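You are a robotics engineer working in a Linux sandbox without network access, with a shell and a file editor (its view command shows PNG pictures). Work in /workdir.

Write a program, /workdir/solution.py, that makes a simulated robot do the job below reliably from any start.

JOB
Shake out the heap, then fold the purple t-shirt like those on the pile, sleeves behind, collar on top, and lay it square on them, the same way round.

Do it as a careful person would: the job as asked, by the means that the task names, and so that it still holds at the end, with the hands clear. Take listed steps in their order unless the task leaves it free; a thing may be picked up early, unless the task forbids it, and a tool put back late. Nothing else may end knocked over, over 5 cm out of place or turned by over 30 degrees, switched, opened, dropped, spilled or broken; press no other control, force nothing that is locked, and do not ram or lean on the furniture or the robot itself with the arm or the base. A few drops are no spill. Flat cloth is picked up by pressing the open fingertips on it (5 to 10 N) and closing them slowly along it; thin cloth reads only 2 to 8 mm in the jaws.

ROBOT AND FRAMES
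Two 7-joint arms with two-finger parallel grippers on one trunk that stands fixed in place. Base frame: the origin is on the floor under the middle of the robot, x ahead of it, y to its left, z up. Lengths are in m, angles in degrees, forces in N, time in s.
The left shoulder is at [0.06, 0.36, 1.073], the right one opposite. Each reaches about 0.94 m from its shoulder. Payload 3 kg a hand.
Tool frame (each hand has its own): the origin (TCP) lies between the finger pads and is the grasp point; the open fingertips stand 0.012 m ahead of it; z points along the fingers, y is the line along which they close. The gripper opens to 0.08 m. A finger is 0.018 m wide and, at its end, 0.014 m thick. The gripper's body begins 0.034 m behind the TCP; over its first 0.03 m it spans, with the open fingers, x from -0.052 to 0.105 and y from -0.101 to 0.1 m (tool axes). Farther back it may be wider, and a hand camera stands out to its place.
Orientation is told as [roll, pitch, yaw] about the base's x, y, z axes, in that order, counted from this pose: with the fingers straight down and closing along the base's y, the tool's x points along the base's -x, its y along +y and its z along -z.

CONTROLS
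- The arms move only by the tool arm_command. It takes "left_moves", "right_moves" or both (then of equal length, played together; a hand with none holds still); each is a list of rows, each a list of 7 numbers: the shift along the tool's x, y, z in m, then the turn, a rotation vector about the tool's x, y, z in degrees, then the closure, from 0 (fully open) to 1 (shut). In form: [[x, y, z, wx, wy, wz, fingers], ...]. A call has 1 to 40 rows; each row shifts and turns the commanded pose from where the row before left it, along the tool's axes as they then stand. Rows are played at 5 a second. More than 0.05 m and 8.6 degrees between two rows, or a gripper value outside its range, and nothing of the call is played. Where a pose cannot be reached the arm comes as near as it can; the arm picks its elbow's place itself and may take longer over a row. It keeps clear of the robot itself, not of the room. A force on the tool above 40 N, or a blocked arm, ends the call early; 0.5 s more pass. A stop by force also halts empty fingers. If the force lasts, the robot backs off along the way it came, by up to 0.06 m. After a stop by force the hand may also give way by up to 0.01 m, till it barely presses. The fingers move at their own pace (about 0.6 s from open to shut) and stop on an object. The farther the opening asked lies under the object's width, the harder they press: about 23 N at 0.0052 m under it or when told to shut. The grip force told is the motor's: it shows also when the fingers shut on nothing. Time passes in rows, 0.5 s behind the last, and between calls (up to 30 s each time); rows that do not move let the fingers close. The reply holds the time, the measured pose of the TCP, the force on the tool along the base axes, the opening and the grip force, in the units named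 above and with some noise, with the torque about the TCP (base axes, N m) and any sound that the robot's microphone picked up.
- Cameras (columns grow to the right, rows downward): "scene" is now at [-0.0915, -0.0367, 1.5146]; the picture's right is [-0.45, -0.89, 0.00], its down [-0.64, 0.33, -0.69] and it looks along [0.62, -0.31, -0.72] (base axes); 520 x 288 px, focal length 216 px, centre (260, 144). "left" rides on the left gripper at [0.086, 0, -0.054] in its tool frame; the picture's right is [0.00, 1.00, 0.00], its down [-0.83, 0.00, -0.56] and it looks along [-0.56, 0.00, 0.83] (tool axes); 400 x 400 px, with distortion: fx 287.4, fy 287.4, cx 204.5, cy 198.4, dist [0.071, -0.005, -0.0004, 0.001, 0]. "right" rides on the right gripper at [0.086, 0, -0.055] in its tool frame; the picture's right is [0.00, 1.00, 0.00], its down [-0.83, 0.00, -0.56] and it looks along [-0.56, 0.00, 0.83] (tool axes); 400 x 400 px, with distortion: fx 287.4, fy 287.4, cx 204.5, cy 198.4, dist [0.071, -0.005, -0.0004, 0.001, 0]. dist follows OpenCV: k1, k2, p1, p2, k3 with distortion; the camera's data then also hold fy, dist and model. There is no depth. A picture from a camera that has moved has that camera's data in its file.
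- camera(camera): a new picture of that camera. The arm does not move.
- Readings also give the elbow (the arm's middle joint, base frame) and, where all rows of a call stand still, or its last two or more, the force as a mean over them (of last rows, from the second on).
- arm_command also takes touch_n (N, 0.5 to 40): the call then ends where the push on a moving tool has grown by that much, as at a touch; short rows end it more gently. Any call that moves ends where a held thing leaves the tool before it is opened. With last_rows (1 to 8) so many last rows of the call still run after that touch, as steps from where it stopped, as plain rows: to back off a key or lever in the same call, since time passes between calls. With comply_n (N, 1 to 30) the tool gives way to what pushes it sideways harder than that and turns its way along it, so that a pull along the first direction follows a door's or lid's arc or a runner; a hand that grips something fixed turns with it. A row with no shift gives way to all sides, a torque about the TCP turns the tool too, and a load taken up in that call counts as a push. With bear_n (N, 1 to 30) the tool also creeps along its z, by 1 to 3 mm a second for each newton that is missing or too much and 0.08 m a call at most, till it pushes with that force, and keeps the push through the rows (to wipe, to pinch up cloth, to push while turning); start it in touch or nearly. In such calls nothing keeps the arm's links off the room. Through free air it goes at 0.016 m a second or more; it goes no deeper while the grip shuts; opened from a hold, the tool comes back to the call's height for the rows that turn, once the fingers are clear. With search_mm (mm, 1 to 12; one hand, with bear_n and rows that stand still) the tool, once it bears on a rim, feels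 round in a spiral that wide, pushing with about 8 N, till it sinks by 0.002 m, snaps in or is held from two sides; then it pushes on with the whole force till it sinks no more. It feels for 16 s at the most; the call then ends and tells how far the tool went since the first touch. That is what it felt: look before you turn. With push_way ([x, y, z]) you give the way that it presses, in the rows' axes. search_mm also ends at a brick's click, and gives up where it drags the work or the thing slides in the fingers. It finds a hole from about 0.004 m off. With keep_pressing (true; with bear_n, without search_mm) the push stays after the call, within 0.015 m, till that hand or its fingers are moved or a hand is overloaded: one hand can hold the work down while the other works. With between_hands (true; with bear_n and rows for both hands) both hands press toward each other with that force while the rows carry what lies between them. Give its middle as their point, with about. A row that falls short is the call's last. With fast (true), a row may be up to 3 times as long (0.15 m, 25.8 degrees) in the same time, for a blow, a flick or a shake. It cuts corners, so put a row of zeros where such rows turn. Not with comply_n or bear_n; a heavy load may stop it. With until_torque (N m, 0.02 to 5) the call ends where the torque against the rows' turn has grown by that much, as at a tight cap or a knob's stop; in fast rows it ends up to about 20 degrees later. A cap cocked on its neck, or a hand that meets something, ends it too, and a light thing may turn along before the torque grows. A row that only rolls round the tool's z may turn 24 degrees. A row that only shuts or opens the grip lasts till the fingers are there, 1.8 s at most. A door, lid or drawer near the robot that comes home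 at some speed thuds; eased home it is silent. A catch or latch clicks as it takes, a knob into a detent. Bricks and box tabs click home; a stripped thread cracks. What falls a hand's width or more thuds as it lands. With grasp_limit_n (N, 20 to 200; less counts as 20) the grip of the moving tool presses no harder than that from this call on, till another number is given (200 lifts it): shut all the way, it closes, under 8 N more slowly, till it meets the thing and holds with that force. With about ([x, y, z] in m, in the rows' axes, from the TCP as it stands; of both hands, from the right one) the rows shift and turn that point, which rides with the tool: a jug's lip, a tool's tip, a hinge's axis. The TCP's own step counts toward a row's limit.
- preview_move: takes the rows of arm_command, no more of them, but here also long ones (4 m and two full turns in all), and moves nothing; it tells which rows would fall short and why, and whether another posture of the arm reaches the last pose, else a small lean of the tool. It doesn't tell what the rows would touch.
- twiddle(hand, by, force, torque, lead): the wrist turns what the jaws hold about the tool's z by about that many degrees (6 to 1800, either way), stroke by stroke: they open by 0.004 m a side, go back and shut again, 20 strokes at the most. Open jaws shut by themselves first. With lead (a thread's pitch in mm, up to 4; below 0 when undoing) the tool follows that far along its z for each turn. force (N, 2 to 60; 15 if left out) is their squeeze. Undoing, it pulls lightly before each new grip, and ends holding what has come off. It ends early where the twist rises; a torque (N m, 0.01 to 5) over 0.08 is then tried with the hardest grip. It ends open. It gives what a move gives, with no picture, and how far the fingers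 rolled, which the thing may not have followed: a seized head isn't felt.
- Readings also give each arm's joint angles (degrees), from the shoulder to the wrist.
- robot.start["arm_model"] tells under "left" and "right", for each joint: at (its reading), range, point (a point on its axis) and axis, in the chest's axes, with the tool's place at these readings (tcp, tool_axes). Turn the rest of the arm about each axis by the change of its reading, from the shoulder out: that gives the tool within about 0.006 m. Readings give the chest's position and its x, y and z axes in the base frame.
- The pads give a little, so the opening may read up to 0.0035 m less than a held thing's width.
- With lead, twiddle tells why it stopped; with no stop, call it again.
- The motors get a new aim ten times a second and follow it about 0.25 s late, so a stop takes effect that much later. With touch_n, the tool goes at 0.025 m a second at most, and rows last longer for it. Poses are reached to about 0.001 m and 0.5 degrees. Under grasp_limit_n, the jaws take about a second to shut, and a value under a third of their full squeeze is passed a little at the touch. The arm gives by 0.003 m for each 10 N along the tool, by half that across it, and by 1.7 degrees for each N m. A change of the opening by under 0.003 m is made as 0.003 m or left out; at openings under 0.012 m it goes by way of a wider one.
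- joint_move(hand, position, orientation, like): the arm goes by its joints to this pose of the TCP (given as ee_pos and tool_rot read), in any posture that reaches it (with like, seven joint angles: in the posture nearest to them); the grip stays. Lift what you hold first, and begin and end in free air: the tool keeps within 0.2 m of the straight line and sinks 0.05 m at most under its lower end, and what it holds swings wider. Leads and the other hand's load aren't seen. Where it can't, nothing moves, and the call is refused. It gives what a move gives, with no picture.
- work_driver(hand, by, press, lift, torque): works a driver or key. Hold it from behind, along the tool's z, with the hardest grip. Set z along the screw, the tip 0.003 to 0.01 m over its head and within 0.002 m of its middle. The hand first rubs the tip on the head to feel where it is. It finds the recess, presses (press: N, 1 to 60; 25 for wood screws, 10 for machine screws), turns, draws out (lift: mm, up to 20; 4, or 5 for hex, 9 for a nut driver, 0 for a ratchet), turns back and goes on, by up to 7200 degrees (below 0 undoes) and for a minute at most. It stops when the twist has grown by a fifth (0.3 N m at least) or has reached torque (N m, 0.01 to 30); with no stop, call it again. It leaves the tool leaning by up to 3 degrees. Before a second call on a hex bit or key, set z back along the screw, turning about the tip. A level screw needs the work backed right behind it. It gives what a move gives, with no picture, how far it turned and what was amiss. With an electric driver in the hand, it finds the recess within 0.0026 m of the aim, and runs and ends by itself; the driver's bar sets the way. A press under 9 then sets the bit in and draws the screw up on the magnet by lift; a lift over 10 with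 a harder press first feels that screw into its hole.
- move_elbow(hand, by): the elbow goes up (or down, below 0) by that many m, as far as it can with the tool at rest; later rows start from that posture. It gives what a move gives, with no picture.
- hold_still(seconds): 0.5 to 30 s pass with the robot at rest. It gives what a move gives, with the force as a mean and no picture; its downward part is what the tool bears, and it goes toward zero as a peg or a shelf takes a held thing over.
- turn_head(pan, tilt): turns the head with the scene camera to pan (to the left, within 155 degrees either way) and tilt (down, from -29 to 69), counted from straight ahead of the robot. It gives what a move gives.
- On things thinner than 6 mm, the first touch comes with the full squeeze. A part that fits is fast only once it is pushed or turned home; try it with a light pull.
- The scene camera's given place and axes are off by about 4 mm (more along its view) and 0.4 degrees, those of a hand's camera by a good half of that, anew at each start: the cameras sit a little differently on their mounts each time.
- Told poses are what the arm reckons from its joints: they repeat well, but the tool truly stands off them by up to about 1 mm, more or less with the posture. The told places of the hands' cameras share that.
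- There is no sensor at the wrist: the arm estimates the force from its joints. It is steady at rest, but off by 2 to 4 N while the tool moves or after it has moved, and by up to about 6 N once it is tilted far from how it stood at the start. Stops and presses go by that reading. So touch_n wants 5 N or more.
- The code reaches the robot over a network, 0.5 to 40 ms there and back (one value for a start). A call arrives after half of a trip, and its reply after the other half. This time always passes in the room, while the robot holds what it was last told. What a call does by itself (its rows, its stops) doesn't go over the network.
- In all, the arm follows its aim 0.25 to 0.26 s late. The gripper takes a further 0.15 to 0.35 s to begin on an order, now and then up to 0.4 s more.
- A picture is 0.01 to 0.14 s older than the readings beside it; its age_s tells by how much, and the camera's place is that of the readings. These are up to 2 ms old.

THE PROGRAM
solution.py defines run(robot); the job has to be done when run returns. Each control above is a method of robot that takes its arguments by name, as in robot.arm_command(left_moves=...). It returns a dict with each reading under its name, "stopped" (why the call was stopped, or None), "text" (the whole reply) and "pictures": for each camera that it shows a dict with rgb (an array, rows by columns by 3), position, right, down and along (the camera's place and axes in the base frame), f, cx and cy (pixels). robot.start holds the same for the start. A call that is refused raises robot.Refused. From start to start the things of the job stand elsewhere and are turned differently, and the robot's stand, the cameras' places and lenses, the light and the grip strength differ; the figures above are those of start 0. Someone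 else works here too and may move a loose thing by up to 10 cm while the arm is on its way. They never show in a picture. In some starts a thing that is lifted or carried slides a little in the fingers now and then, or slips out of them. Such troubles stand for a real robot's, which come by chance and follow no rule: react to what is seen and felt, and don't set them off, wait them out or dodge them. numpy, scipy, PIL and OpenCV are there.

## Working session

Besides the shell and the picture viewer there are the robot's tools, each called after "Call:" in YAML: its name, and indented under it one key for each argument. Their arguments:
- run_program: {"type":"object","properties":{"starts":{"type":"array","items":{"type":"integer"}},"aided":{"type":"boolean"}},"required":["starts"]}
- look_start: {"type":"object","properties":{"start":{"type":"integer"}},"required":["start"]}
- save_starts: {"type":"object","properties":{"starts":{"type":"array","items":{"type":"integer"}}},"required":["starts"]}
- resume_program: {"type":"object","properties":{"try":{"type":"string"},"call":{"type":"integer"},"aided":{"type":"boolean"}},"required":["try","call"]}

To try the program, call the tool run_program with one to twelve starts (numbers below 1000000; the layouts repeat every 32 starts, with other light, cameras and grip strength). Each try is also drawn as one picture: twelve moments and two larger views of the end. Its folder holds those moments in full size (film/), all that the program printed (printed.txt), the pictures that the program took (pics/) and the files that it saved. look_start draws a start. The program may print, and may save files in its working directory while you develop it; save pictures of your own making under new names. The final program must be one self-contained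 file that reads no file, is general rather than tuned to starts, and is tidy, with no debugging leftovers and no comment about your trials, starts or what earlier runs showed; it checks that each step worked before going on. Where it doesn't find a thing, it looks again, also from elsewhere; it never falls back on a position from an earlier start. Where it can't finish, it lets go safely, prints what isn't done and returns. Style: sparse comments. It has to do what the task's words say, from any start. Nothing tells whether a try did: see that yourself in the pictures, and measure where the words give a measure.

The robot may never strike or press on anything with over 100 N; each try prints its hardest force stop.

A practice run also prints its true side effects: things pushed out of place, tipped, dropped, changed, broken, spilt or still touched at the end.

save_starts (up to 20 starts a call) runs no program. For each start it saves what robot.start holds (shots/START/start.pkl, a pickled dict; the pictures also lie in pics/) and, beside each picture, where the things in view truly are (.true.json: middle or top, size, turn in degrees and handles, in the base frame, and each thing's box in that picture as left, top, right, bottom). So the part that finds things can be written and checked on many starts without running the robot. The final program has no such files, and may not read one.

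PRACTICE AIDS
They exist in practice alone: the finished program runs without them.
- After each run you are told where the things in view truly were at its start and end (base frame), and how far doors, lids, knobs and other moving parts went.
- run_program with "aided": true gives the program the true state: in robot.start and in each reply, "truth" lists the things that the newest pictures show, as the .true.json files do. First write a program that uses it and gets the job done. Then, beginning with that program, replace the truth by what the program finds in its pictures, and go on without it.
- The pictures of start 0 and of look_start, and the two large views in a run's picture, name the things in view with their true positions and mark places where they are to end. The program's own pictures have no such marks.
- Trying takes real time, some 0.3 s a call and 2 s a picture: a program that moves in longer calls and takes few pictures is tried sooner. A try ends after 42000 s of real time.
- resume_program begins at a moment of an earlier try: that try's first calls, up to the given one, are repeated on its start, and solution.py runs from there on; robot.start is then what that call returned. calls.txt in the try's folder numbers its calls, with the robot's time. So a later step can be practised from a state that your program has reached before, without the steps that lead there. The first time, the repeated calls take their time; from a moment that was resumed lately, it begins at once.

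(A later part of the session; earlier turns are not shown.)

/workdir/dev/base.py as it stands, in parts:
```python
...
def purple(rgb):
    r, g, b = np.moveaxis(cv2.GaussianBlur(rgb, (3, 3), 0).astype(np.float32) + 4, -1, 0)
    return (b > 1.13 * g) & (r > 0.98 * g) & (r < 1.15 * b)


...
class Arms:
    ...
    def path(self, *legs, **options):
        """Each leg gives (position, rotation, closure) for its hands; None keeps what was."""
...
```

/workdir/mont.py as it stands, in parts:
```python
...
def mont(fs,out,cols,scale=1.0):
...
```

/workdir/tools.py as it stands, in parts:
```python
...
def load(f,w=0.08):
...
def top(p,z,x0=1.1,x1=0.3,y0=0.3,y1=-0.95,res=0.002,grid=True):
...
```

```bash
cd /workdir && cat dev/vis.py dev/dbg.py && cat dev/e5.py && cat tools.py mont.py
```

```text
class Sheet:
    """A picture redrawn on a plane: cell (row, column) lies at origin + (row * rows + column * columns) * CELL."""

    def __init__(self, pic, origin, rows, columns, size):
        self.origin, self.axes = np.asarray(origin, float), np.array([rows, columns], float)
        cells = np.moveaxis(np.indices([int(s / CELL) for s in size]), 0, -1)
        self.uv = project(pic, self.place(cells)).astype(np.float32)
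        self.rgb = self.draw(pic["rgb"])
        self.seen = self.draw(clear_view(pic).astype(np.uint8) * 255) > 250

    def draw(self, image):
        return cv2.remap(image, self.uv[..., 0], self.uv[..., 1], cv2.INTER_LINEAR)

    def place(self, cells):
        return self.origin + np.asarray(cells) * CELL @ self.axes

    def cell(self, points):
        points = np.asarray(points, float)
        n = points.shape[-1]
        return (points - self.origin[:n]) @ self.axes[:, :n].T / CELL

    def points(self, mask):
        return self.place(np.argwhere(mask))

    def outline(self, mask):
        contours = cv2.findContours(mask.astype(np.uint8), cv2.RETR_EXTERNAL, cv2.CHAIN_APPROX_NONE)[0]
        return self.place(max(contours, key=len)[:, 0, ::-1])

    def sample(self, image, points):
        return ndimage.map_coordinates(image.astype(np.float32), np.moveaxis(self.cell(points), -1, 0), order=1, mode="nearest")


def clear_view(pic):
    seen = np.ones(pic["rgb"].shape[:2], np.uint8)
    seen[:3], seen[-3:], seen[:, :3], seen[:, -3:] = 0, 0, 0, 0
    for corners in pic.get("fingers", ()):
        cv2.fillConvexPoly(seen, cv2.convexHull(project(pic, corners).astype(np.int32)), 0)
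    return seen > 0


def finger_corners(p, R, width):
    shape = np.array([(x, y, z) for x in (-0.012, 0.012) for z, ys in ((0.015, (-0.003, 0.017)), (-0.036, (0.003, 0.04)))
                      for y in ys]) + [0, width / 2, 0]
    return [p + (shape * [1, s, 1]) @ R.T for s in (1, -1)]


def from_above(pic, z):
    return Sheet(pic, [1.15, 0.45, z], [-1, 0, 0], [0, -1, 0], (0.9, 1.6))


def fit_box(points):
    """Middle, heading of the long side (away from the robot) and (length, width) of the tightest rectangle."""
    middle, size, angle = cv2.minAreaRect((np.asarray(points)[:, :2] * 1000).astype(np.float32))
    if size[0] < size[1]:
        size, angle = size[::-1], angle + 90
    return np.array(middle) / 1000, (angle + 90) % 180 - 90, np.array(size) / 1000


def find_table(pic, z):
    """Front left corner of the table and the heading of its left edge."""
    sheet = from_above(pic, z)
    tone = cv2.GaussianBlur(np.log(sheet.rgb.astype(np.float32) + 20), (0, 0), 1.5)
    step = np.hypot(*np.gradient(tone, axis=(0, 1))).max(-1)
    plain = ndimage.binary_erosion(sheet.seen & (step < 0.036), iterations=8)
    labels, count = ndimage.label(plain)
    ahead = sheet.place(np.moveaxis(np.indices(plain.shape), 0, -1))
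    inner = labels[plain & (ahead[..., 0] > 0.52) & (ahead[..., 1] < 0.1) & ~purple(sheet.rgb)]
    if len(inner) < 1000:
        return None
    top = labels == np.argmax(np.bincount(inner))
    border = top & ~ndimage.binary_erosion(top) & ndimage.binary_erosion(sheet.seen, iterations=14)
    normals = np.stack(np.gradient(ndimage.gaussian_filter(top.astype(np.float32), 3)), -1)[border]
    rim = sheet.points(border)[:, :2]
    best = None
    for heading in np.arange(-15, 15.1, 0.25):
        votes, corner = [], np.zeros(2)
        for outward in (way(heading + 180), way(heading + 90)):
            facing = normals @ outward > 0.9 * np.linalg.norm(normals, axis=1)
            counts, edges = np.histogram(rim[facing] @ outward, np.arange(-1, 1, CELL))
            counts = ndimage.gaussian_filter1d(counts.astype(float), 1.0)
            votes.append(counts.max())
            corner += outward * (edges[np.argmax(counts)] + 11 * CELL)
        if best is None or sum(votes) > sum(best[0]):
            best = votes, corner, heading
    return best[1:] if min(best[0]) > 10 else None


def find_pile(pic, z):
    """Middle, heading and (length, width) of the pile's top shirt."""
    sheet = from_above(pic, z)
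    r, g, b = np.moveaxis(np.log(cv2.GaussianBlur(sheet.rgb, (0, 0), 1.0).astype(np.float32) + 8), -1, 0)
    yellow = g - b
    wood = np.percentile(yellow[sheet.seen & ~purple(sheet.rgb)], 35)
    mask = sheet.seen & (yellow > wood + 0.36) & (r - g < 0.5 * yellow) & (r > g - 0.1) & (g > np.median(g[sheet.seen]) - 0.4)
    mask = largest(ndimage.binary_opening(ndimage.binary_fill_holes(mask), iterations=3))
    if mask.sum() * CELL ** 2 < 0.04:
        return None
    return fit_box(sheet.outline(mask))

import time
T0=time.time()
def say(A,t):
    s=A.state
    print('== %s real %.0f sim %.1f'%(t,time.time()-T0,s['time']))
    for h in HANDS:
        print('   ',h[0],s[h+'_ee_pos'],s[h+'_tool_rot'],'F',s[h+'_contact_force'],'w',s[h+'_width'],s[h+'_grip_force'],'q',s[h+'_joint angles'])
    for l in s['text'].split('\n'):
        if not l.startswith(('left','right','chest','head','time','taken')): print('    !',l)
def truth(A):
    for x in A.state.get('truth',[]):
        if 'purple' in x['name']:
            print('    T',x.get('own_corners'),'neck',x.get('neck'),'open',x.get('lies_open'),{k:v for k,v in x.items() if k not in ('name','centre','corners','top_z','own_corners','lies_open','neck','box')})
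            return x


def upright(pic, a, b):
    """The picture on the upright plane through a and b; columns run from a toward b."""
    along = unit(at(b - a, 0))
    return Sheet(pic, at((a + b) / 2 - 0.55 * along, max(a[2], b[2]) + 0.06), -UP, along, (1.0, 1.1))


def cloth(sheet, least=0.002):
    mask = ndimage.binary_opening(purple(sheet.rgb) & sheet.seen, iterations=2)
    labels, _ = ndimage.label(mask)
    sizes = np.bincount(labels.ravel()) * CELL ** 2
    return mask & (sizes[labels] > least)


class Job(Arms):
    def spot(self, depth, across, height=None):
        xy = self.corner + way(self.heading) * depth + way(self.heading - 90) * across
        return xy if height is None else at(xy, self.table + height)

    def pose(self, hand, p, heading, tilt=0.0, closure=None):
        return p, lean(hand, p, aim(heading, tilt)), closure

    def rest(self, hand):
        return np.array([0.45, 0.36 * SIDE[hand] - 0.12, 1.05]), aim(-50 * SIDE[hand]), 0.0

    def survey(self):
        self.table = 0.745
        self.move(left=([0.45, 0.04, 1.2], aim(0, -15)), right=([0.58, -0.64, 1.2], aim(0, -15)))
        left, right = self.look("left"), self.look("right")
        self.corner, self.heading = find_table(left, self.table)
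        self.move(left=(self.spot(0.08, 0.1, 0.04), aim(0)))
        self.path(dict(left=(self.spot(0.08, 0.1, -0.01),), speed=0.012, ease=0), touch_n=5)
        self.table = self.pos("left")[2] - TIP - 0.0007 + 0.0003 * self.force("left")[2]
        self.corner, self.heading = find_table(left, self.table)
        self.pile = find_pile(right, self.table + 0.036)
        print("survey", self.table, self.corner.tolist(), self.heading, self.pile)
        self.note(self.robot.turn_head(pan=-10, tilt=27))
        self.path(dict(left=(self.pos("left") + UP * 0.25,)), dict(left=self.rest("left"), right=([0.52, -0.27, 1.12], DOWN)))

    def pinch(self, goals, force=6.0):
        """goals: hand -> (point on the surface, rotation, opening)"""
        start = {h: 1 - g[2] / 0.08 for h, g in goals.items()}
        low = {h: g[0] + UP * (TIP * -g[1][2, 2] + 0.009 * abs(g[1][2, 0])) for h, g in goals.items()}
        self.path({h: (low[h] + UP * 0.06, g[1], start[h]) for h, g in goals.items()},
                  {h: (low[h] + UP * 0.001,) for h in goals} | {"speed": 0.1})
        say(self, "down")
        self.grip({h: [*np.arange(c + 0.15, 0.8, 0.15), 1, 1, 1] for h, c in start.items()}, bear_n=force)
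        say(self, "pinched")
        for h in goals: self.look(h)

    def take_heap(self):
        sheet = from_above(self.look("right"), self.table + 0.05)
        depth = ndimage.distance_transform_edt(ndimage.binary_fill_holes(largest(cloth(sheet))))
        c = sheet.place(np.unravel_index(np.argmax(depth), depth.shape))
        self.path(dict(right=(c + UP * 0.13, DOWN)), dict(right=(c - UP * 0.005,), speed=0.2))
        self.grip({"right": [0.4, 1, 1, 1]})
        say(self, "heap")

    def shake(self, hand):
        top = np.array([0.6, -0.14, self.table + 0.84])
        jolts = [{hand: (top - UP * d,), "speed": 0.6, "ease": 0} for d in (0.1, 0, 0.1, 0)]
        self.path({hand: (at(self.pos(hand), 1.0),), OTHER[hand]: self.rest(OTHER[hand])},
                  {hand: self.pose(hand, top, azimuth(hand, top), 40)}, *jolts, dict(rows=2))
        say(self, "hang")
        p = self.pos(hand)
        sheet = upright(self.look("scene"), p + [0, 0.1, 0], p - [0, 0.1, 0]); truth(self)
        points = sheet.points(cloth(sheet))
        length = p[2] - points[abs(points[:, 1] - p[1]) < 0.25, 2].min()
        print("length", length)
        return length

    def tip(self, hand, inward):
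        sheet = from_above(self.look(hand), self.table + 0.006)
        P = sheet.points(largest(cloth(sheet, 0.0005)))[:, :2]
        s = P @ way(inward)
        tip = P[s < s.min() + 0.004]
        tip = tip[np.argmin(np.linalg.norm(tip - np.median(tip, 0), axis=1))]
        into = unit(P[np.linalg.norm(P - tip, axis=1) < 0.06].mean(0) - tip)
        return at(tip + into * 0.022, self.table), aim(inward + np.clip(wrap(bearing(into) - inward), -35, 35)), 0.08

    def take_tail(self, hold, length):
        free, side = OTHER[hold], SIDE[hold]
        inward = self.heading + 90 * side
        land = self.spot(0.17, 0.27 + 0.09 * side)
        p1, p2 = at(land, self.table + length + 0.02), at(land + way(inward) * 0.29, self.table + length - 0.21)
        view = at(land - way(inward) * 0.06, self.table + 0.22)
        self.path({hold: self.pose(hold, p1, azimuth(hold, p1), 30)},
                  {hold: self.pose(hold, p2, azimuth(hold, p2), 20), free: (view, aim(inward)), "speed": 0.3})
        say(self, "laid")
        self.look("scene"); truth(self)
        self.pinch({free: self.tip(free, inward)})

    def pair(self, middle, span, heading=None, tilt=30):
        heading = self.heading if heading is None else heading
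        return {h: self.pose(h, middle + at(way(heading + 90), 0) * span / 2 * SIDE[h], heading - 70 * SIDE[h], tilt) for h in HANDS}

    def hanging(self):
        a, b = self.pos("left"), self.pos("right")
        sheet = upright(self.look("scene"), a, b)
        t = truth(self)
        P = sheet.points(largest(cloth(sheet)))
        s = (P - a) @ unit(b - a) / np.linalg.norm(b - a)
        tops = [a] + [P[k][np.argmax(P[k][:, 2])] for k in (abs(s - u) < 0.01 for u in (0.25, 0.5, 0.75)) if k.any()] + [b]
        arc = np.linalg.norm(np.diff(np.minimum(tops, [9, 9, a[2]]), axis=0), axis=1).sum()
        low = P[np.argmin(P[:, 2])]
        print("arc", arc, "span", np.linalg.norm(b - a), "sag", a[2] - np.array(tops)[:, 2], "low", low)
        return arc, a[2] - low[2], low, t


def run(robot):
    J = Job(robot)
    J.survey()
    J.take_heap()
    J.take_tail("right", J.shake("right"))
    J.path(dict(right=(J.pos("right") + [0, 0.05, 0], None, 0.0), left=(J.pos("left") + UP * 0.06,)), dict(left=(J.pos("left") + UP * 0.2,)))
    length = J.shake("left")
    J.take_tail("left", length)
    span = length - 0.01
    J.path(dict(right=(at(J.pos("right"), 0.95),)), J.pair(J.spot(0.1, 0.3, 0.62), span), dict(rows=2)); say(J, "spread")
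    arc, drop, low, t = J.hanging()
    C = np.array(t["own_corners"])
    hem = min(HANDS, key=lambda h: np.linalg.norm(C[:2] - J.pos(h), axis=1).min())
    free = OTHER[hem]
    print("hem hand", hem)
    if C[:2, 2].min() < C[2:, 2].min() - 0.03:
        free, hem = hem, hem
    J.path(J.pair(J.spot(0.08, 0.3, drop + 0.02), span), J.pair(J.spot(0.36, 0.3, max(drop - 0.27, 0.1)), span) | dict(speed=0.25))
    say(J, "laid2"); J.look("scene"); truth(J)
    p = J.pos(free)
    across = (low[:2] - J.corner) @ way(J.heading - 90)
    J.path({free: (p - UP * 0.05,)}, {free: (p - UP * 0.048, None, 0.0)}, {free: (p, ), "rows": 3}, {free: (p + [-0.05, 0.03 * SIDE[free], 0.08],)},
           {free: (J.spot(0.02, across, 0.25), aim(J.heading))})
    J.look("scene"); truth(J)
    J.pinch({free: J.tip(free, J.heading)})
    span = 0.42
    J.path({free: (at(J.pos(free), 0.95),)}, J.pair(J.spot(0.1, 0.32, 0.8), span), dict(rows=2)); say(J, "spread2")
    span = J.hanging()[0] + 0.02
    J.path(*[J.pair(J.spot(0.1, 0.32, z), span) | dict(speed=0.6, ease=0) for z in (0.8, 0.7, 0.8)], dict(rows=4)); say(J, "spread3")
    arc, drop, low, t = J.hanging()
    span = arc + 0.01
    C = np.array(t["own_corners"])
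    print("normal", np.cross(C[1] - C[0], t["neck"] - C[0]))
    if J.corner[1] > 0.124:
        J.path(J.pair(J.spot(0.36, 0.32, drop), span), J.pair(J.spot(0.42, 0.32, 0.45), span) | dict(speed=0.25), J.pair(J.spot(0.0, 0.32, 0.06), span, tilt=10) | dict(speed=0.25))
    else:
        J.path(J.pair(J.spot(-0.08, 0.32, 0.8), span), J.pair(J.spot(-0.06, 0.32, 0.3), span), J.pair(J.spot(0.15, 0.32, 0.12), span) | dict(speed=0.25), J.pair(J.spot(0.42, 0.32, 0.06), span, tilt=10) | dict(speed=0.25))
    say(J, "flat"); J.look("scene"); truth(J)
    J.path({h: (J.pos(h) + UP * 0.002, None, 0.0) for h in HANDS}, {h: (J.pos(h) + UP * 0.02,) for h in HANDS} | dict(rows=3), {h: (J.pos(h) + UP * 0.15,) for h in HANDS},
           dict(left=(J.spot(0.08, 0.12, 0.45), aim(0, -15)), right=(J.spot(0.08, 0.5, 0.45), aim(0, -15))))
    say(J, "free"); J.look("scene"); J.look("left"); J.look("right"); truth(J)
import json,glob,sys,numpy as np,cv2
from mont import mont
exec(open('/workdir/dev/base.py').read())
exec(open('/workdir/dev/vis.py').read())
def load(f,w=0.08):
    f=f.replace('.png','')
    p=json.load(open(f+'.json'))
    for k in ('position','right','down','along','dist'):
        if k in p: p[k]=np.array(p[k],float)
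    p['rgb']=cv2.imread(f+'.png')[...,::-1].copy()
    if 'dist' in p:
        y=p['right'];z=-0.5632*p['down']+0.8264*p['along'];x=np.cross(y,z);R=np.column_stack([x,y,z])
        p['tcp']=p['position']-R@[0.086,0,-0.054]
        p['fingers']=finger_corners(p['tcp'],R,w)
    return p
def wall(p,x,y0=0.45,y1=-0.65,z0=1.6,z1=0.7,res=0.002):
    Z,Y=np.meshgrid(np.arange(z0,z1,-res),np.arange(y0,y1,-res),indexing='ij')
    uv=project(p,np.stack([Z*0+x,Y,Z],-1)).astype(np.float32)
    return cv2.remap(p['rgb'][...,::-1],uv[...,0],uv[...,1],cv2.INTER_CUBIC)
def top(p,z,x0=1.1,x1=0.3,y0=0.3,y1=-0.95,res=0.002,grid=True):
    X,Y=np.meshgrid(np.arange(x0,x1,-res),np.arange(y0,y1,-res),indexing='ij')
    uv=project(p,np.stack([X,Y,X*0+z],-1)).astype(np.float32)
    im=cv2.remap(p['rgb'][...,::-1],uv[...,0],uv[...,1],cv2.INTER_CUBIC)
    if grid:
        for x in np.arange(0,1.3,0.1):
            for y in np.arange(-1.2,0.5,0.1):
                cv2.circle(im,(int(round((y0-y)/res)),int(round((x0-x)/res))),2 if abs(y)<1e-6 or abs(x-0.5)<1e-6 else 1,(0,0,255),-1)
    return im
import sys,cv2,numpy as np
def mont(fs,out,cols,scale=1.0):
    ims=[cv2.imread(f) if isinstance(f,str) else f for f in fs]
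    ims=[cv2.resize(i,None,fx=scale,fy=scale,interpolation=cv2.INTER_CUBIC if scale>1 else cv2.INTER_AREA) for i in ims]
    h=max(i.shape[0] for i in ims);w=max(i.shape[1] for i in ims)
    rows=(len(ims)+cols-1)//cols
    M=np.zeros((rows*h,cols*w,3),np.uint8)
    for k,i in enumerate(ims):
        M[k//cols*h:k//cols*h+i.shape[0],k%cols*w:k%cols*w+i.shape[1]]=i
        if isinstance(fs[k],str): cv2.putText(M,fs[k][-24:-4],(k%cols*w+3,k//cols*h+12),0,0.4,(0,0,255),1)
    cv2.imwrite(out,M)
if __name__=='__main__':
    mont(sys.argv[4:],sys.argv[1],int(sys.argv[2]),float(sys.argv[3]))
```

```bash
cd /workdir && ls runs/008_start0 runs/008_start0/pics runs/008_start0/film && cut -c1-230 runs/008_start0/printed.txt
```

```text
runs/008_start0:
calls.txt
film
film.png
pics
printed.txt
solution.py

runs/008_start0/film:
00_0s.png
01_14s.png
02_21s.png
03_25s.png
04_33s.png
05_45s.png
06_45s.png
07_51s.png
08_59s.png
09_66s.png
10_66s.png
11_71s.png

runs/008_start0/pics:
000_left.json
000_left.png
000_right.json
000_right.png
000_scene.json
000_scene.png
002_left.json
002_left.png
003_right.json
003_right.png
009_right.json
009_right.png
015_scene.json
015_scene.png
017_scene.json
017_scene.png
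018_left.json
018_left.png
022_left.json
022_left.png
025_scene.json
025_scene.png
027_scene.json
027_scene.png
028_right.json
028_right.png
031_right.json
031_right.png
034_scene.json
034_scene.png
036_scene.json
036_scene.png
038_scene.json
038_scene.png
039_right.json
039_right.png
042_right.json
042_right.png
045_scene.json
045_scene.png
047_scene.json
047_scene.png
050_scene.json
050_scene.png
052_scene.json
052_scene.png
053_left.json
053_left.png
054_right.json
054_right.png
stopped stopped in row 14 (left hand): the force on the tool changed by as much as was asked; the commanded pose now lies on the row's line, as far along as the tool got
survey 0.7440599999999999 [0.4700132802006785, 0.1014273948940737] -4.75 (array([ 0.70872131, -0.79118152]), -3.8140792846679688, array([0.3458988 , 0.27791638]))
== heap real 79 sim 15.3
    l [0.4521, 0.2389, 1.0498] [0.0, 0.1, -50.2] F [1.2, -0.9, 0.3] w 0.0802 0.0 q [20.0, -22.4, -2.7, 145.4, -1.3, 57.2, -32.1]
    r [0.655, -0.3302, 0.7898] [0.0, -0.1, 0.1] F [0.5, 0.0, 4.0] w 0.0274 3.4 q [-6.4, 34.4, 8.9, 116.1, -10.0, 30.1, 9.5]
== hang real 194 sim 20.9
    l [0.449, 0.241, 1.0499] [0.0, 0.1, -49.7] F [0.9, -0.2, 0.0] w 0.0802 0.1 q [19.8, -23.1, -2.7, 146.0, -1.3, 57.3, -31.7]
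    r [0.5989, -0.1371, 1.583] [-0.3, -49.0, 22.3] F [-0.7, 0.0, -0.7] w 0.0106 22.9 q [1.2, -1.2, 20.8, 61.5, 0.2, 70.7, 0.1]
    T [[0.695, -0.066, 1.197], [0.645, -0.111, 1.206], [0.636, -0.087, 1.32], [0.685, -0.126, 1.469]] neck [0.615, -0.097, 1.487] open 0.07 {}
length 0.41999999999999993
== laid real 282 sim 24.9
    l [0.6286, -0.0329, 0.9658] [0.2, -0.3, -94.9] F [0.0, -0.3, 0.0] w 0.0802 0.1 q [31.2, 30.6, 4.1, 91.0, -2.2, 58.1, -59.0]
    r [0.6002, -0.3806, 0.9532] [-0.1, -19.7, -1.8] F [0.3, 0.4, -0.7] w 0.0106 22.4 q [-13.1, 3.1, 10.7, 141.7, -1.7, 15.6, 0.9]
    T [[0.745, -0.155, 0.749], [0.651, -0.157, 0.78], [0.609, -0.24, 0.782], [0.658, -0.392, 0.812]] neck [0.595, -0.331, 0.856] open 0.16 {}
== down real 341 sim 27.9
    l [0.6878, -0.1463, 0.8374] [0.0, 0.1, -104.7] F [1.2, -0.6, -0.5] w 0.0802 0.0 q [37.6, 78.8, 5.1, 24.8, -5.2, 76.6, -64.8]
    r [0.6004, -0.3805, 0.9534] [-0.1, -19.7, -1.8] F [-0.1, 0.0, -0.6] w 0.0106 22.3 q [-13.1, 3.0, 10.7, 141.7, -1.7, 15.6, 0.9]
== pinched real 382 sim 30.0
    l [0.6875, -0.1459, 0.8326] [0.0, 0.1, -104.7] F [1.8, -1.3, 0.7] w 0.0 18.3 q [37.6, 79.3, 5.1, 24.5, -5.2, 76.4, -64.9]
    r [0.6004, -0.3806, 0.9534] [-0.1, -19.7, -1.8] F [-0.1, 0.0, -0.5] w 0.0106 22.0 q [-13.1, 3.0, 10.7, 141.7, -1.7, 15.6, 0.9]
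== hang real 429 sim 33.4
    l [0.6836, -0.144, 0.9512] [0.0, 0.0, -104.7] F [1.5, 0.4, -0.3] w 0.0 18.6 q [38.3, 71.0, 3.0, 22.3, -2.9, 86.7, -65.3]
    r [0.5252, -0.4054, 1.0015] [-2.2, -10.2, 24.4] F [-0.1, 1.1, 0.2] w 0.0802 0.1 q [-8.0, -12.4, 1.8, 146.6, 6.2, 36.0, -35.0]
    T [[0.745, -0.154, 0.747], [0.651, -0.156, 0.779], [0.607, -0.243, 0.783], [0.664, -0.37, 0.747]] neck [0.59, -0.318, 0.785] open 0.17 {}
length 0.44199999999999995
== laid real 432 sim 37.4
    l [0.6347, 0.0173, 0.9763] [0.1, -20.0, -31.0] F [1.1, -0.1, -0.9] w 0.0 18.0 q [42.9, 19.3, -12.4, 114.5, 8.2, 26.7, -5.7]
    r [0.6051, -0.332, 0.9631] [0.1, 0.0, 85.2] F [-0.6, 0.0, -0.3] w 0.0802 0.0 q [-1.6, 7.6, 4.6, 126.1, -0.8, 46.5, -81.6]
    T [[0.745, -0.154, 0.747], [0.651, -0.156, 0.779], [0.607, -0.243, 0.783], [0.664, -0.37, 0.747]] neck [0.59, -0.318, 0.785] open 0.17 {}
== down real 460 sim 39.1
    l [0.6343, 0.0176, 0.9766] [0.1, -20.1, -31.0] F [1.2, 1.1, -1.0] w 0.0 17.9 q [42.9, 19.3, -12.4, 114.6, 8.2, 26.7, -5.7]
    r [0.5941, -0.3904, 0.7663] [0.1, -0.2, 85.8] F [-4.2, -0.2, 22.0] w 0.0802 0.1 q [-5.9, 30.9, 2.2, 128.1, -2.7, 21.1, -87.2]
== pinched real 524 sim 41.7
    l [0.6344, 0.0171, 0.9764] [0.1, -20.1, -31.0] F [1.2, -0.8, -1.5] w 0.0 18.5 q [42.9, 19.3, -12.4, 114.5, 8.2, 26.7, -5.7]
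    r [0.5935, -0.3901, 0.7703] [-0.1, 0.0, 85.7] F [-1.5, 1.4, 8.6] w 0.0148 22.2 q [-5.8, 30.2, 2.2, 128.6, -2.9, 21.2, -86.9]
== spread real 590 sim 44.5
    l [0.5631, 0.0095, 1.3642] [-0.1, -30.1, -74.8] F [0.3, -1.7, 0.5] w 0.0 17.9 q [35.5, 0.1, -6.9, 83.5, 22.0, 75.7, -47.8]
    r [0.5275, -0.4195, 1.3613] [0.2, -29.8, 65.4] F [0.8, -0.2, -1.1] w 0.0122 22.6 q [-11.7, -15.5, -6.9, 97.5, 27.9, 94.2, -80.8]
    T [[0.644, -0.378, 1.104], [0.591, -0.355, 1.133], [0.59, -0.345, 1.215], [0.597, -0.43, 1.21]] neck [0.559, -0.323, 1.282] open 0.08 {}
arc 0.4305145250609841 span 0.4304843435015959 sag [ 0.     -0.024   0.0029] low [ 0.53206809 -0.36445193  1.0922    ]
hem hand right
== laid2 real 659 sim 47.7
    l [0.8211, -0.0112, 0.8436] [5.5, -33.5, -77.8] F [0.8, -1.6, -0.8] w 0.0 18.0 q [27.7, 64.5, -7.6, 57.8, 47.2, 40.9, -82.3]
    r [0.7873, -0.4429, 0.8436] [0.0, -30.0, 65.2] F [-0.8, -0.3, -0.1] w 0.0122 22.0 q [-8.1, 46.8, -4.3, 85.1, 44.3, 49.7, -106.0]
    T [[0.661, -0.374, 0.746], [0.66, -0.369, 0.75], [0.737, -0.364, 0.745], [0.774, -0.432, 0.745]] neck [0.778, -0.324, 0.781] open 0.14 {}
    T [[0.661, -0.374, 0.745], [0.659, -0.369, 0.75], [0.735, -0.364, 0.745], [0.774, -0.433, 0.745]] neck [0.79, -0.319, 0.755] open 0.16 {}
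== down real 735 sim 53.2
    l [0.8215, -0.0112, 0.8439] [5.6, -33.5, -77.8] F [1.1, -0.5, 0.1] w 0.0 18.5 q [27.6, 64.6, -7.5, 57.5, 47.1, 40.9, -82.2]
    r [0.6124, -0.3786, 0.7607] [-0.2, -0.2, -6.5] F [-1.4, -0.7, 8.4] w 0.0802 0.1 q [-0.1, 33.4, -1.6, 124.4, 1.8, 22.1, 3.5]
== pinched real 783 sim 55.4
    l [0.8216, -0.0112, 0.844] [5.5, -33.6, -77.8] F [1.2, -0.5, 0.3] w 0.0 18.4 q [27.6, 64.6, -7.5, 57.5, 47.1, 40.9, -82.2]
    r [0.6124, -0.3786, 0.761] [0.0, -0.2, -6.7] F [0.2, 0.2, 5.8] w 0.0076 9.3 q [-0.3, 33.3, -1.4, 124.5, 2.1, 22.0, 3.3]
== spread2 real 843 sim 58.9
    l [0.561, -0.0157, 1.5438] [21.6, -47.4, -88.2] F [0.6, -1.0, 0.2] w 0.0 17.4 q [39.7, 3.5, -9.4, 62.7, 24.8, 68.7, -47.6]
    r [0.531, -0.4338, 1.5426] [-16.9, -32.8, 74.1] F [-0.5, -0.4, -1.1] w 0.0072 8.5 q [5.2, -3.8, -27.1, 59.2, 32.7, 105.5, -76.9]
    T [[0.543, -0.479, 1.458], [0.567, -0.508, 1.312], [0.596, -0.441, 0.929], [0.616, -0.45, 0.985]] neck [0.584, -0.329, 0.938] open 0.09 {}
arc 0.6305351683479572 span 0.4191766334136482 sag [0.     0.222  0.0012] low [ 0.53240186 -0.41426277  0.8818    ]
== spread3 real 877 sim 61.3
    l [0.5702, 0.0985, 1.5439] [17.7, -41.1, -85.3] F [-0.9, -0.7, -0.5] w 0.0 18.5 q [31.0, 0.8, -13.2, 60.8, 27.9, 83.3, -55.2]
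    r [0.517, -0.5496, 1.544] [-30.6, -27.3, 80.3] F [-0.8, -0.2, -1.0] w 0.0072 8.6 q [-0.8, -4.9, -33.0, 62.3, 32.6, 99.1, -94.9]
    T [[0.531, -0.597, 1.454], [0.543, -0.62, 1.31], [0.534, -0.548, 0.921], [0.513, -0.572, 0.982]] neck [0.508, -0.432, 0.933] open 0.07 {}
arc 0.6502798243833189 span 0.6502798320723164 sag [ 0.e+00 -1.e-04] low [ 0.51300271 -0.5982963   0.814     ]
normal [0.035743 0.009564 0.001451]
== flat real 953 sim 66.4
    l [0.8878, 0.078, 0.8041] [42.7, -30.6, -90.6] F [-0.3, -0.3, 0.8] w 0.0 18.4 q [31.6, 77.2, -18.7, 49.9, 85.3, 13.1, -121.0]
    r [0.8346, -0.5799, 0.8046] [-8.9, -11.3, 67.1] F [-2.2, 0.3, 0.4] w 0.0076 9.1 q [-1.2, 68.0, -28.9, 58.4, 46.1, 53.6, -103.8]
    T [[0.782, -0.633, 0.771], [0.632, -0.636, 0.749], [0.419, -0.536, 0.579], [0.406, -0.592, 0.624]] neck [0.35, -0.455, 0.62] open 0.22 {}
== free real 986 sim 70.7
    l [0.5396, -0.0244, 1.1932] [-0.3, 14.8, 0.1] F [2.4, -1.9, 1.4] w 0.0798 0.1 q [81.6, 36.8, -71.9, 70.3, 39.9, 109.5, 18.9]
    r [0.5085, -0.4024, 1.1924] [-0.1, 15.0, -0.1] F [0.2, -0.4, 0.9] w 0.0802 0.0 q [56.6, -18.1, -53.1, 109.3, -12.8, 97.0, 7.0]
    T [[0.783, -0.628, 0.768], [0.632, -0.636, 0.749], [0.416, -0.537, 0.576], [0.404, -0.593, 0.622]] neck [0.351, -0.454, 0.615] open 0.23 {}
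```

```bash
cd /workdir && python3 mont.py /tmp/a.png 4 0.9 runs/008_start0/pics/*.png
```

```text
(no output)
```

View /workdir/runs/008_start4/film.png

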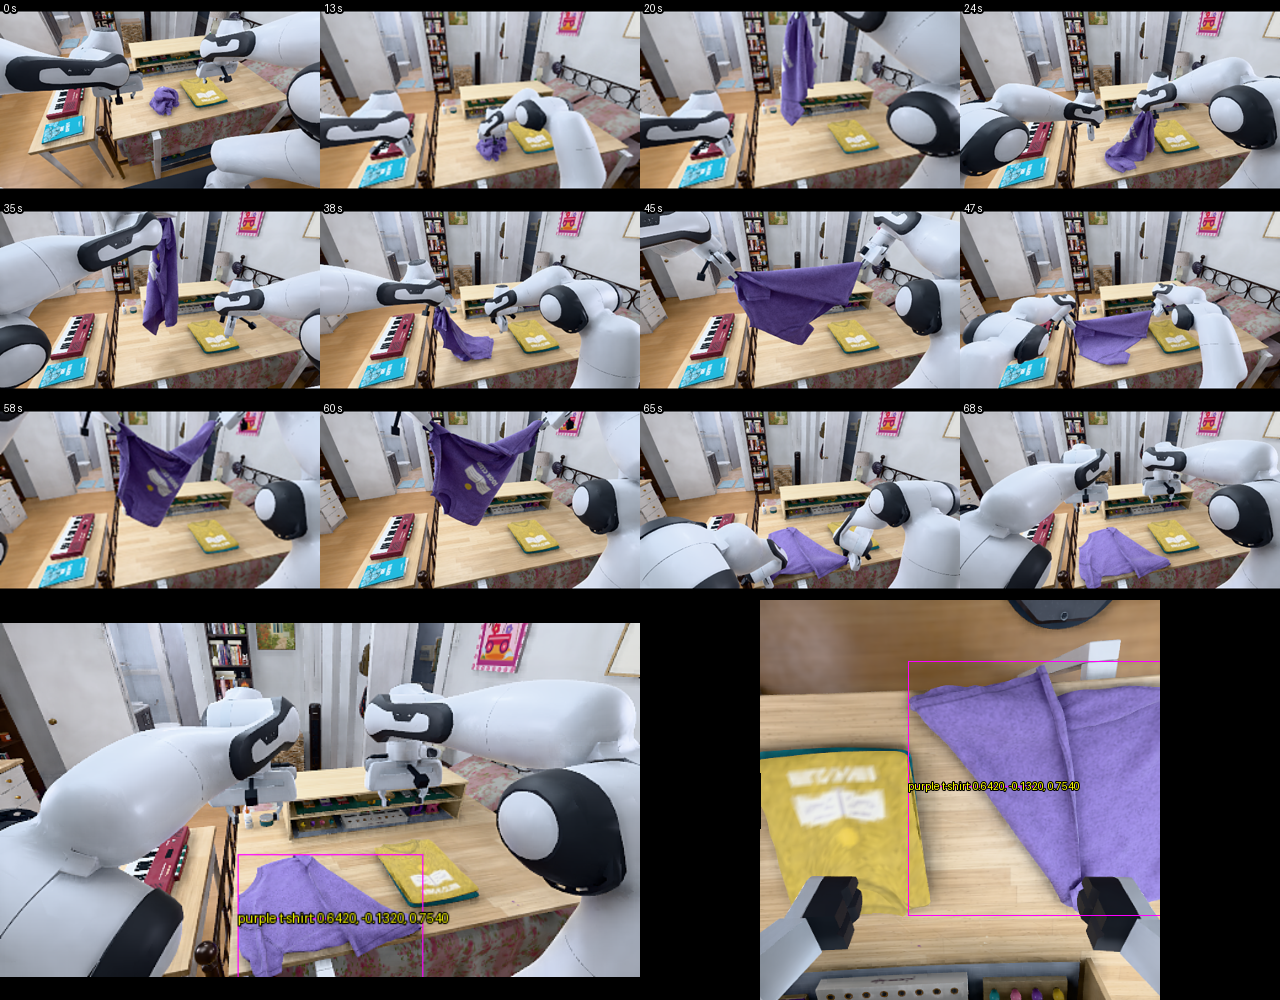

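```bash
cd /workdir && python3 mont.py /tmp/a.png 4 0.85 runs/008_start4/pics/0[1-9]*.png && cut -c1-200 runs/008_start4/printed.txt | grep -v "^    [lr] " 
```

```text
stopped stopped in row 14 (left hand): the force on the tool changed by as much as was asked; the commanded pose now lies on the row's line, as far along as the tool got
survey 0.7418899999999999 [0.44862472603612685, 0.1457252729934307] 2.25 (array([ 0.73682532, -0.57302637]), 3.7861123085021973, array([0.3423248 , 0.27124496]))
== heap real 67 sim 14.8
== hang real 175 sim 20.3
    T [[0.635, -0.195, 1.232], [0.632, -0.104, 1.419], [0.631, -0.198, 1.335], [0.59, -0.073, 1.051]] neck [0.749, -0.18, 1.24] open 0.08 {}
length 0.5419999999999998
== laid real 241 sim 23.8
    T [[0.659, -0.384, 0.744], [0.661, -0.303, 0.897], [0.684, -0.367, 0.787], [0.507, -0.118, 0.743]] neck [0.734, -0.219, 0.744] open 0.21 {}
== down real 268 sim 25.6
== pinched real 299 sim 27.9
== hang real 408 sim 35.0
    T [[0.588, -0.209, 1.065], [0.661, -0.113, 0.898], [0.599, -0.152, 1.076], [0.599, -0.126, 1.523]] neck [0.553, -0.128, 1.429] open 0.09 {}
length 0.62
== laid real 452 sim 37.7
    T [[0.614, -0.212, 0.765], [0.714, -0.149, 0.743], [0.663, -0.177, 0.751], [0.607, 0.101, 1.063]] neck [0.612, 0.093, 0.956] open 0.19 {}
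== down real 478 sim 39.5
== pinched real 510 sim 41.6
== spread real 560 sim 44.6
    T [[0.538, -0.389, 1.172], [0.618, -0.429, 1.281], [0.579, -0.115, 0.892], [0.535, 0.155, 1.268]] neck [0.554, 0.137, 1.16] open 0.14 {}
arc 0.6079825079720633 span 0.607982516195984 sag [ 0.00e+00 -1.61e-02 -2.01e-02 -2.61e-02 -1.00e-04] low [ 0.56174208 -0.13296796  0.9137    ]
hem hand right
== laid2 real 603 sim 47.3
    T [[0.752, -0.383, 0.754], [0.862, -0.418, 0.834], [0.582, -0.119, 0.743], [0.788, 0.171, 0.83]] neck [0.745, 0.149, 0.746] open 0.37 {}
    T [[0.728, -0.43, 0.757], [0.857, -0.435, 0.833], [0.582, -0.125, 0.743], [0.828, 0.117, 0.759]] neck [0.76, 0.117, 0.744] open 0.44 {}
== down real 682 sim 52.5
== pinched real 725 sim 54.6
== spread2 real 799 sim 57.9
    T [[0.468, -0.25, 1.413], [0.58, -0.355, 1.45], [0.561, 0.009, 1.523], [0.653, -0.107, 1.01]] neck [0.561, 0.057, 1.21] open 0.14 {}
arc 0.45480493402106625 span 0.4199634388848629 sag [ 0.      0.0453  0.0853  0.0273 -0.0027] low [ 0.5605998 -0.0994258  1.0531   ]
== spread3 real 840 sim 60.3
    T [[0.489, -0.253, 1.443], [0.572, -0.367, 1.449], [0.556, 0.034, 1.528], [0.649, -0.121, 1.02]] neck [0.573, 0.07, 1.209] open 0.14 {}
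arc 0.490602800281416 span 0.4754800311264396 sag [ 0.      0.0295  0.0575  0.0155 -0.0005] low [ 0.55836307 -0.0944107   1.0642    ]
normal [0.024738 0.019926 0.036385]
== flat real 918 sim 65.0
    T [[0.435, -0.236, 0.744], [0.524, -0.359, 0.743], [0.466, 0.055, 0.772], [0.844, -0.09, 0.743]] neck [0.799, 0.092, 0.744] open 0.51 {}
== free real 938 sim 68.4
    T [[0.437, -0.237, 0.745], [0.525, -0.36, 0.743], [0.462, 0.058, 0.743], [0.844, -0.09, 0.743]] neck [0.8, 0.092, 0.744] open 0.53 {}
```

View /tmp/a.png

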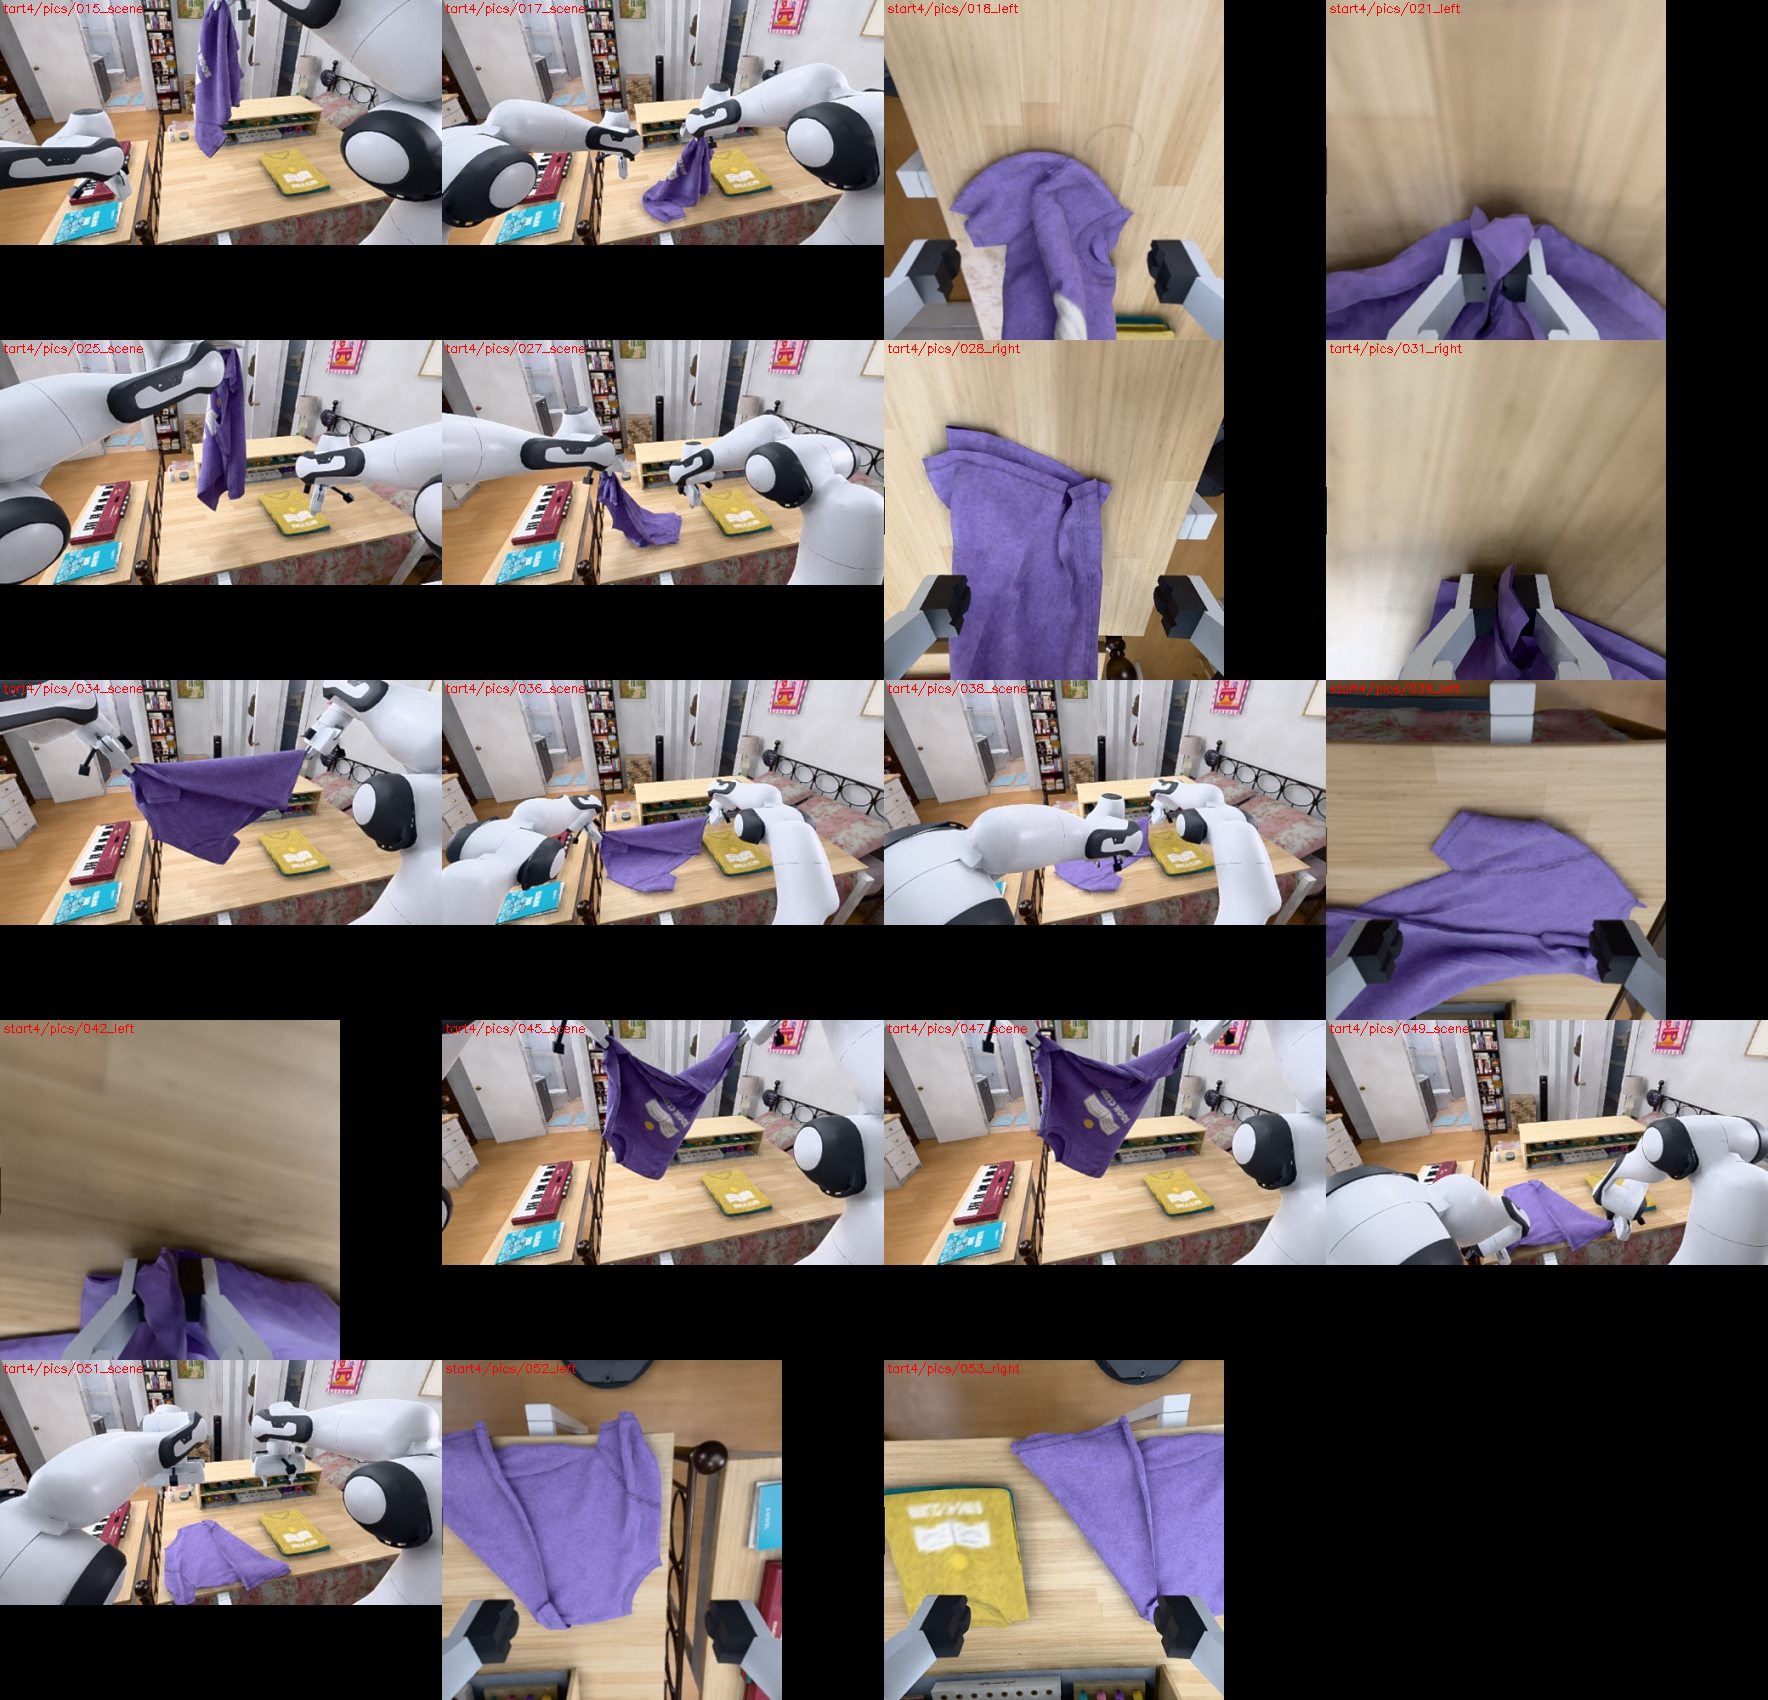

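```bash
cd /workdir && cat > /tmp/o.py <<'E'
import sys; sys.path.insert(0,'/workdir')
from tools import *
ims=[]
for r in ('008_start4','008_start9'):
    L=load(sorted(glob.glob(f'runs/{r}/pics/*left.png'))[-1]);R=load(sorted(glob.glob(f'runs/{r}/pics/*right.png'))[-1])
    z=float([l for l in open(f'runs/{r}/printed.txt') if l.startswith('survey')][0].split()[1])+0.004
    a=top(L,z,1.1,0.3,0.3,-0.7,0.00125);b=top(R,z,1.1,0.3,0.3,-0.7,0.00125)
    c=int((0.3-(L['position'][1]+R['position'][1])/2)/0.00125)
    a[:,c:]=b[:,c:]; ims.append(a)
mont(ims,'/tmp/a.png',2)
E
python3 /tmp/o.py; tail -5 runs/008_start4/calls.txt; tail -1 runs/008_start9/printed.txt
```

```text
43 65.0 s camera
44 68.4 s arm_command
45 68.4 s camera
46 68.4 s camera
47 68.4 s camera
    T [[0.425, -0.416, 0.706], [0.632, -0.429, 0.74], [0.453, 0.103, 0.74], [0.874, -0.267, 0.756]] neck [0.803, -0.04, 0.74] open 0.51 {}
```

View /tmp/a.png

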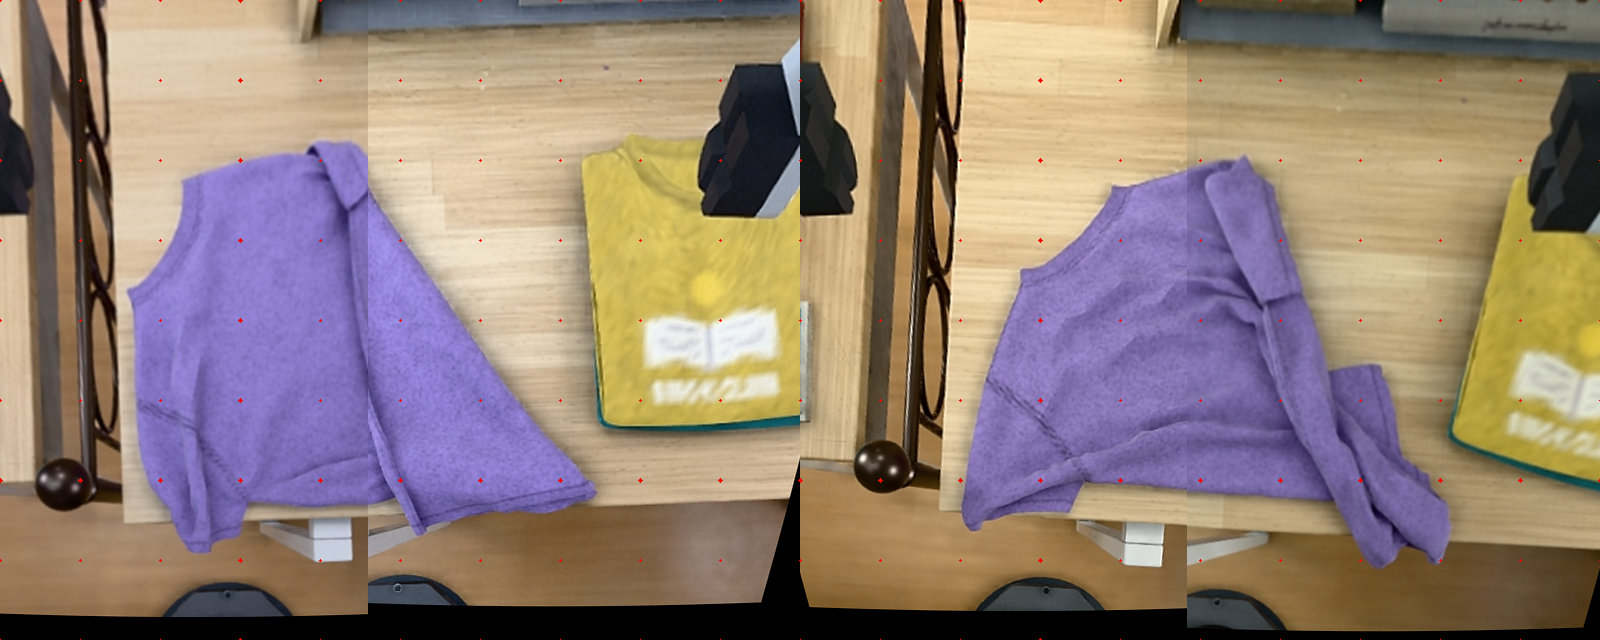

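```bash
cd /workdir && cat > /tmp/o.py <<'E'
import sys; sys.path.insert(0,'/workdir')
from tools import *
fs=[]
for f in sorted(glob.glob('runs/00[4568]_*/pics/0*t.png')):
    p=load(f)
    if 0.9<p['tcp'][2]<1.04 and purple(p['rgb']).mean()>0.03: fs.append(f)
print(len(fs))
mont(fs,'/tmp/a.png',6,0.75)
E
python3 /tmp/o.py
```

```text
30
```

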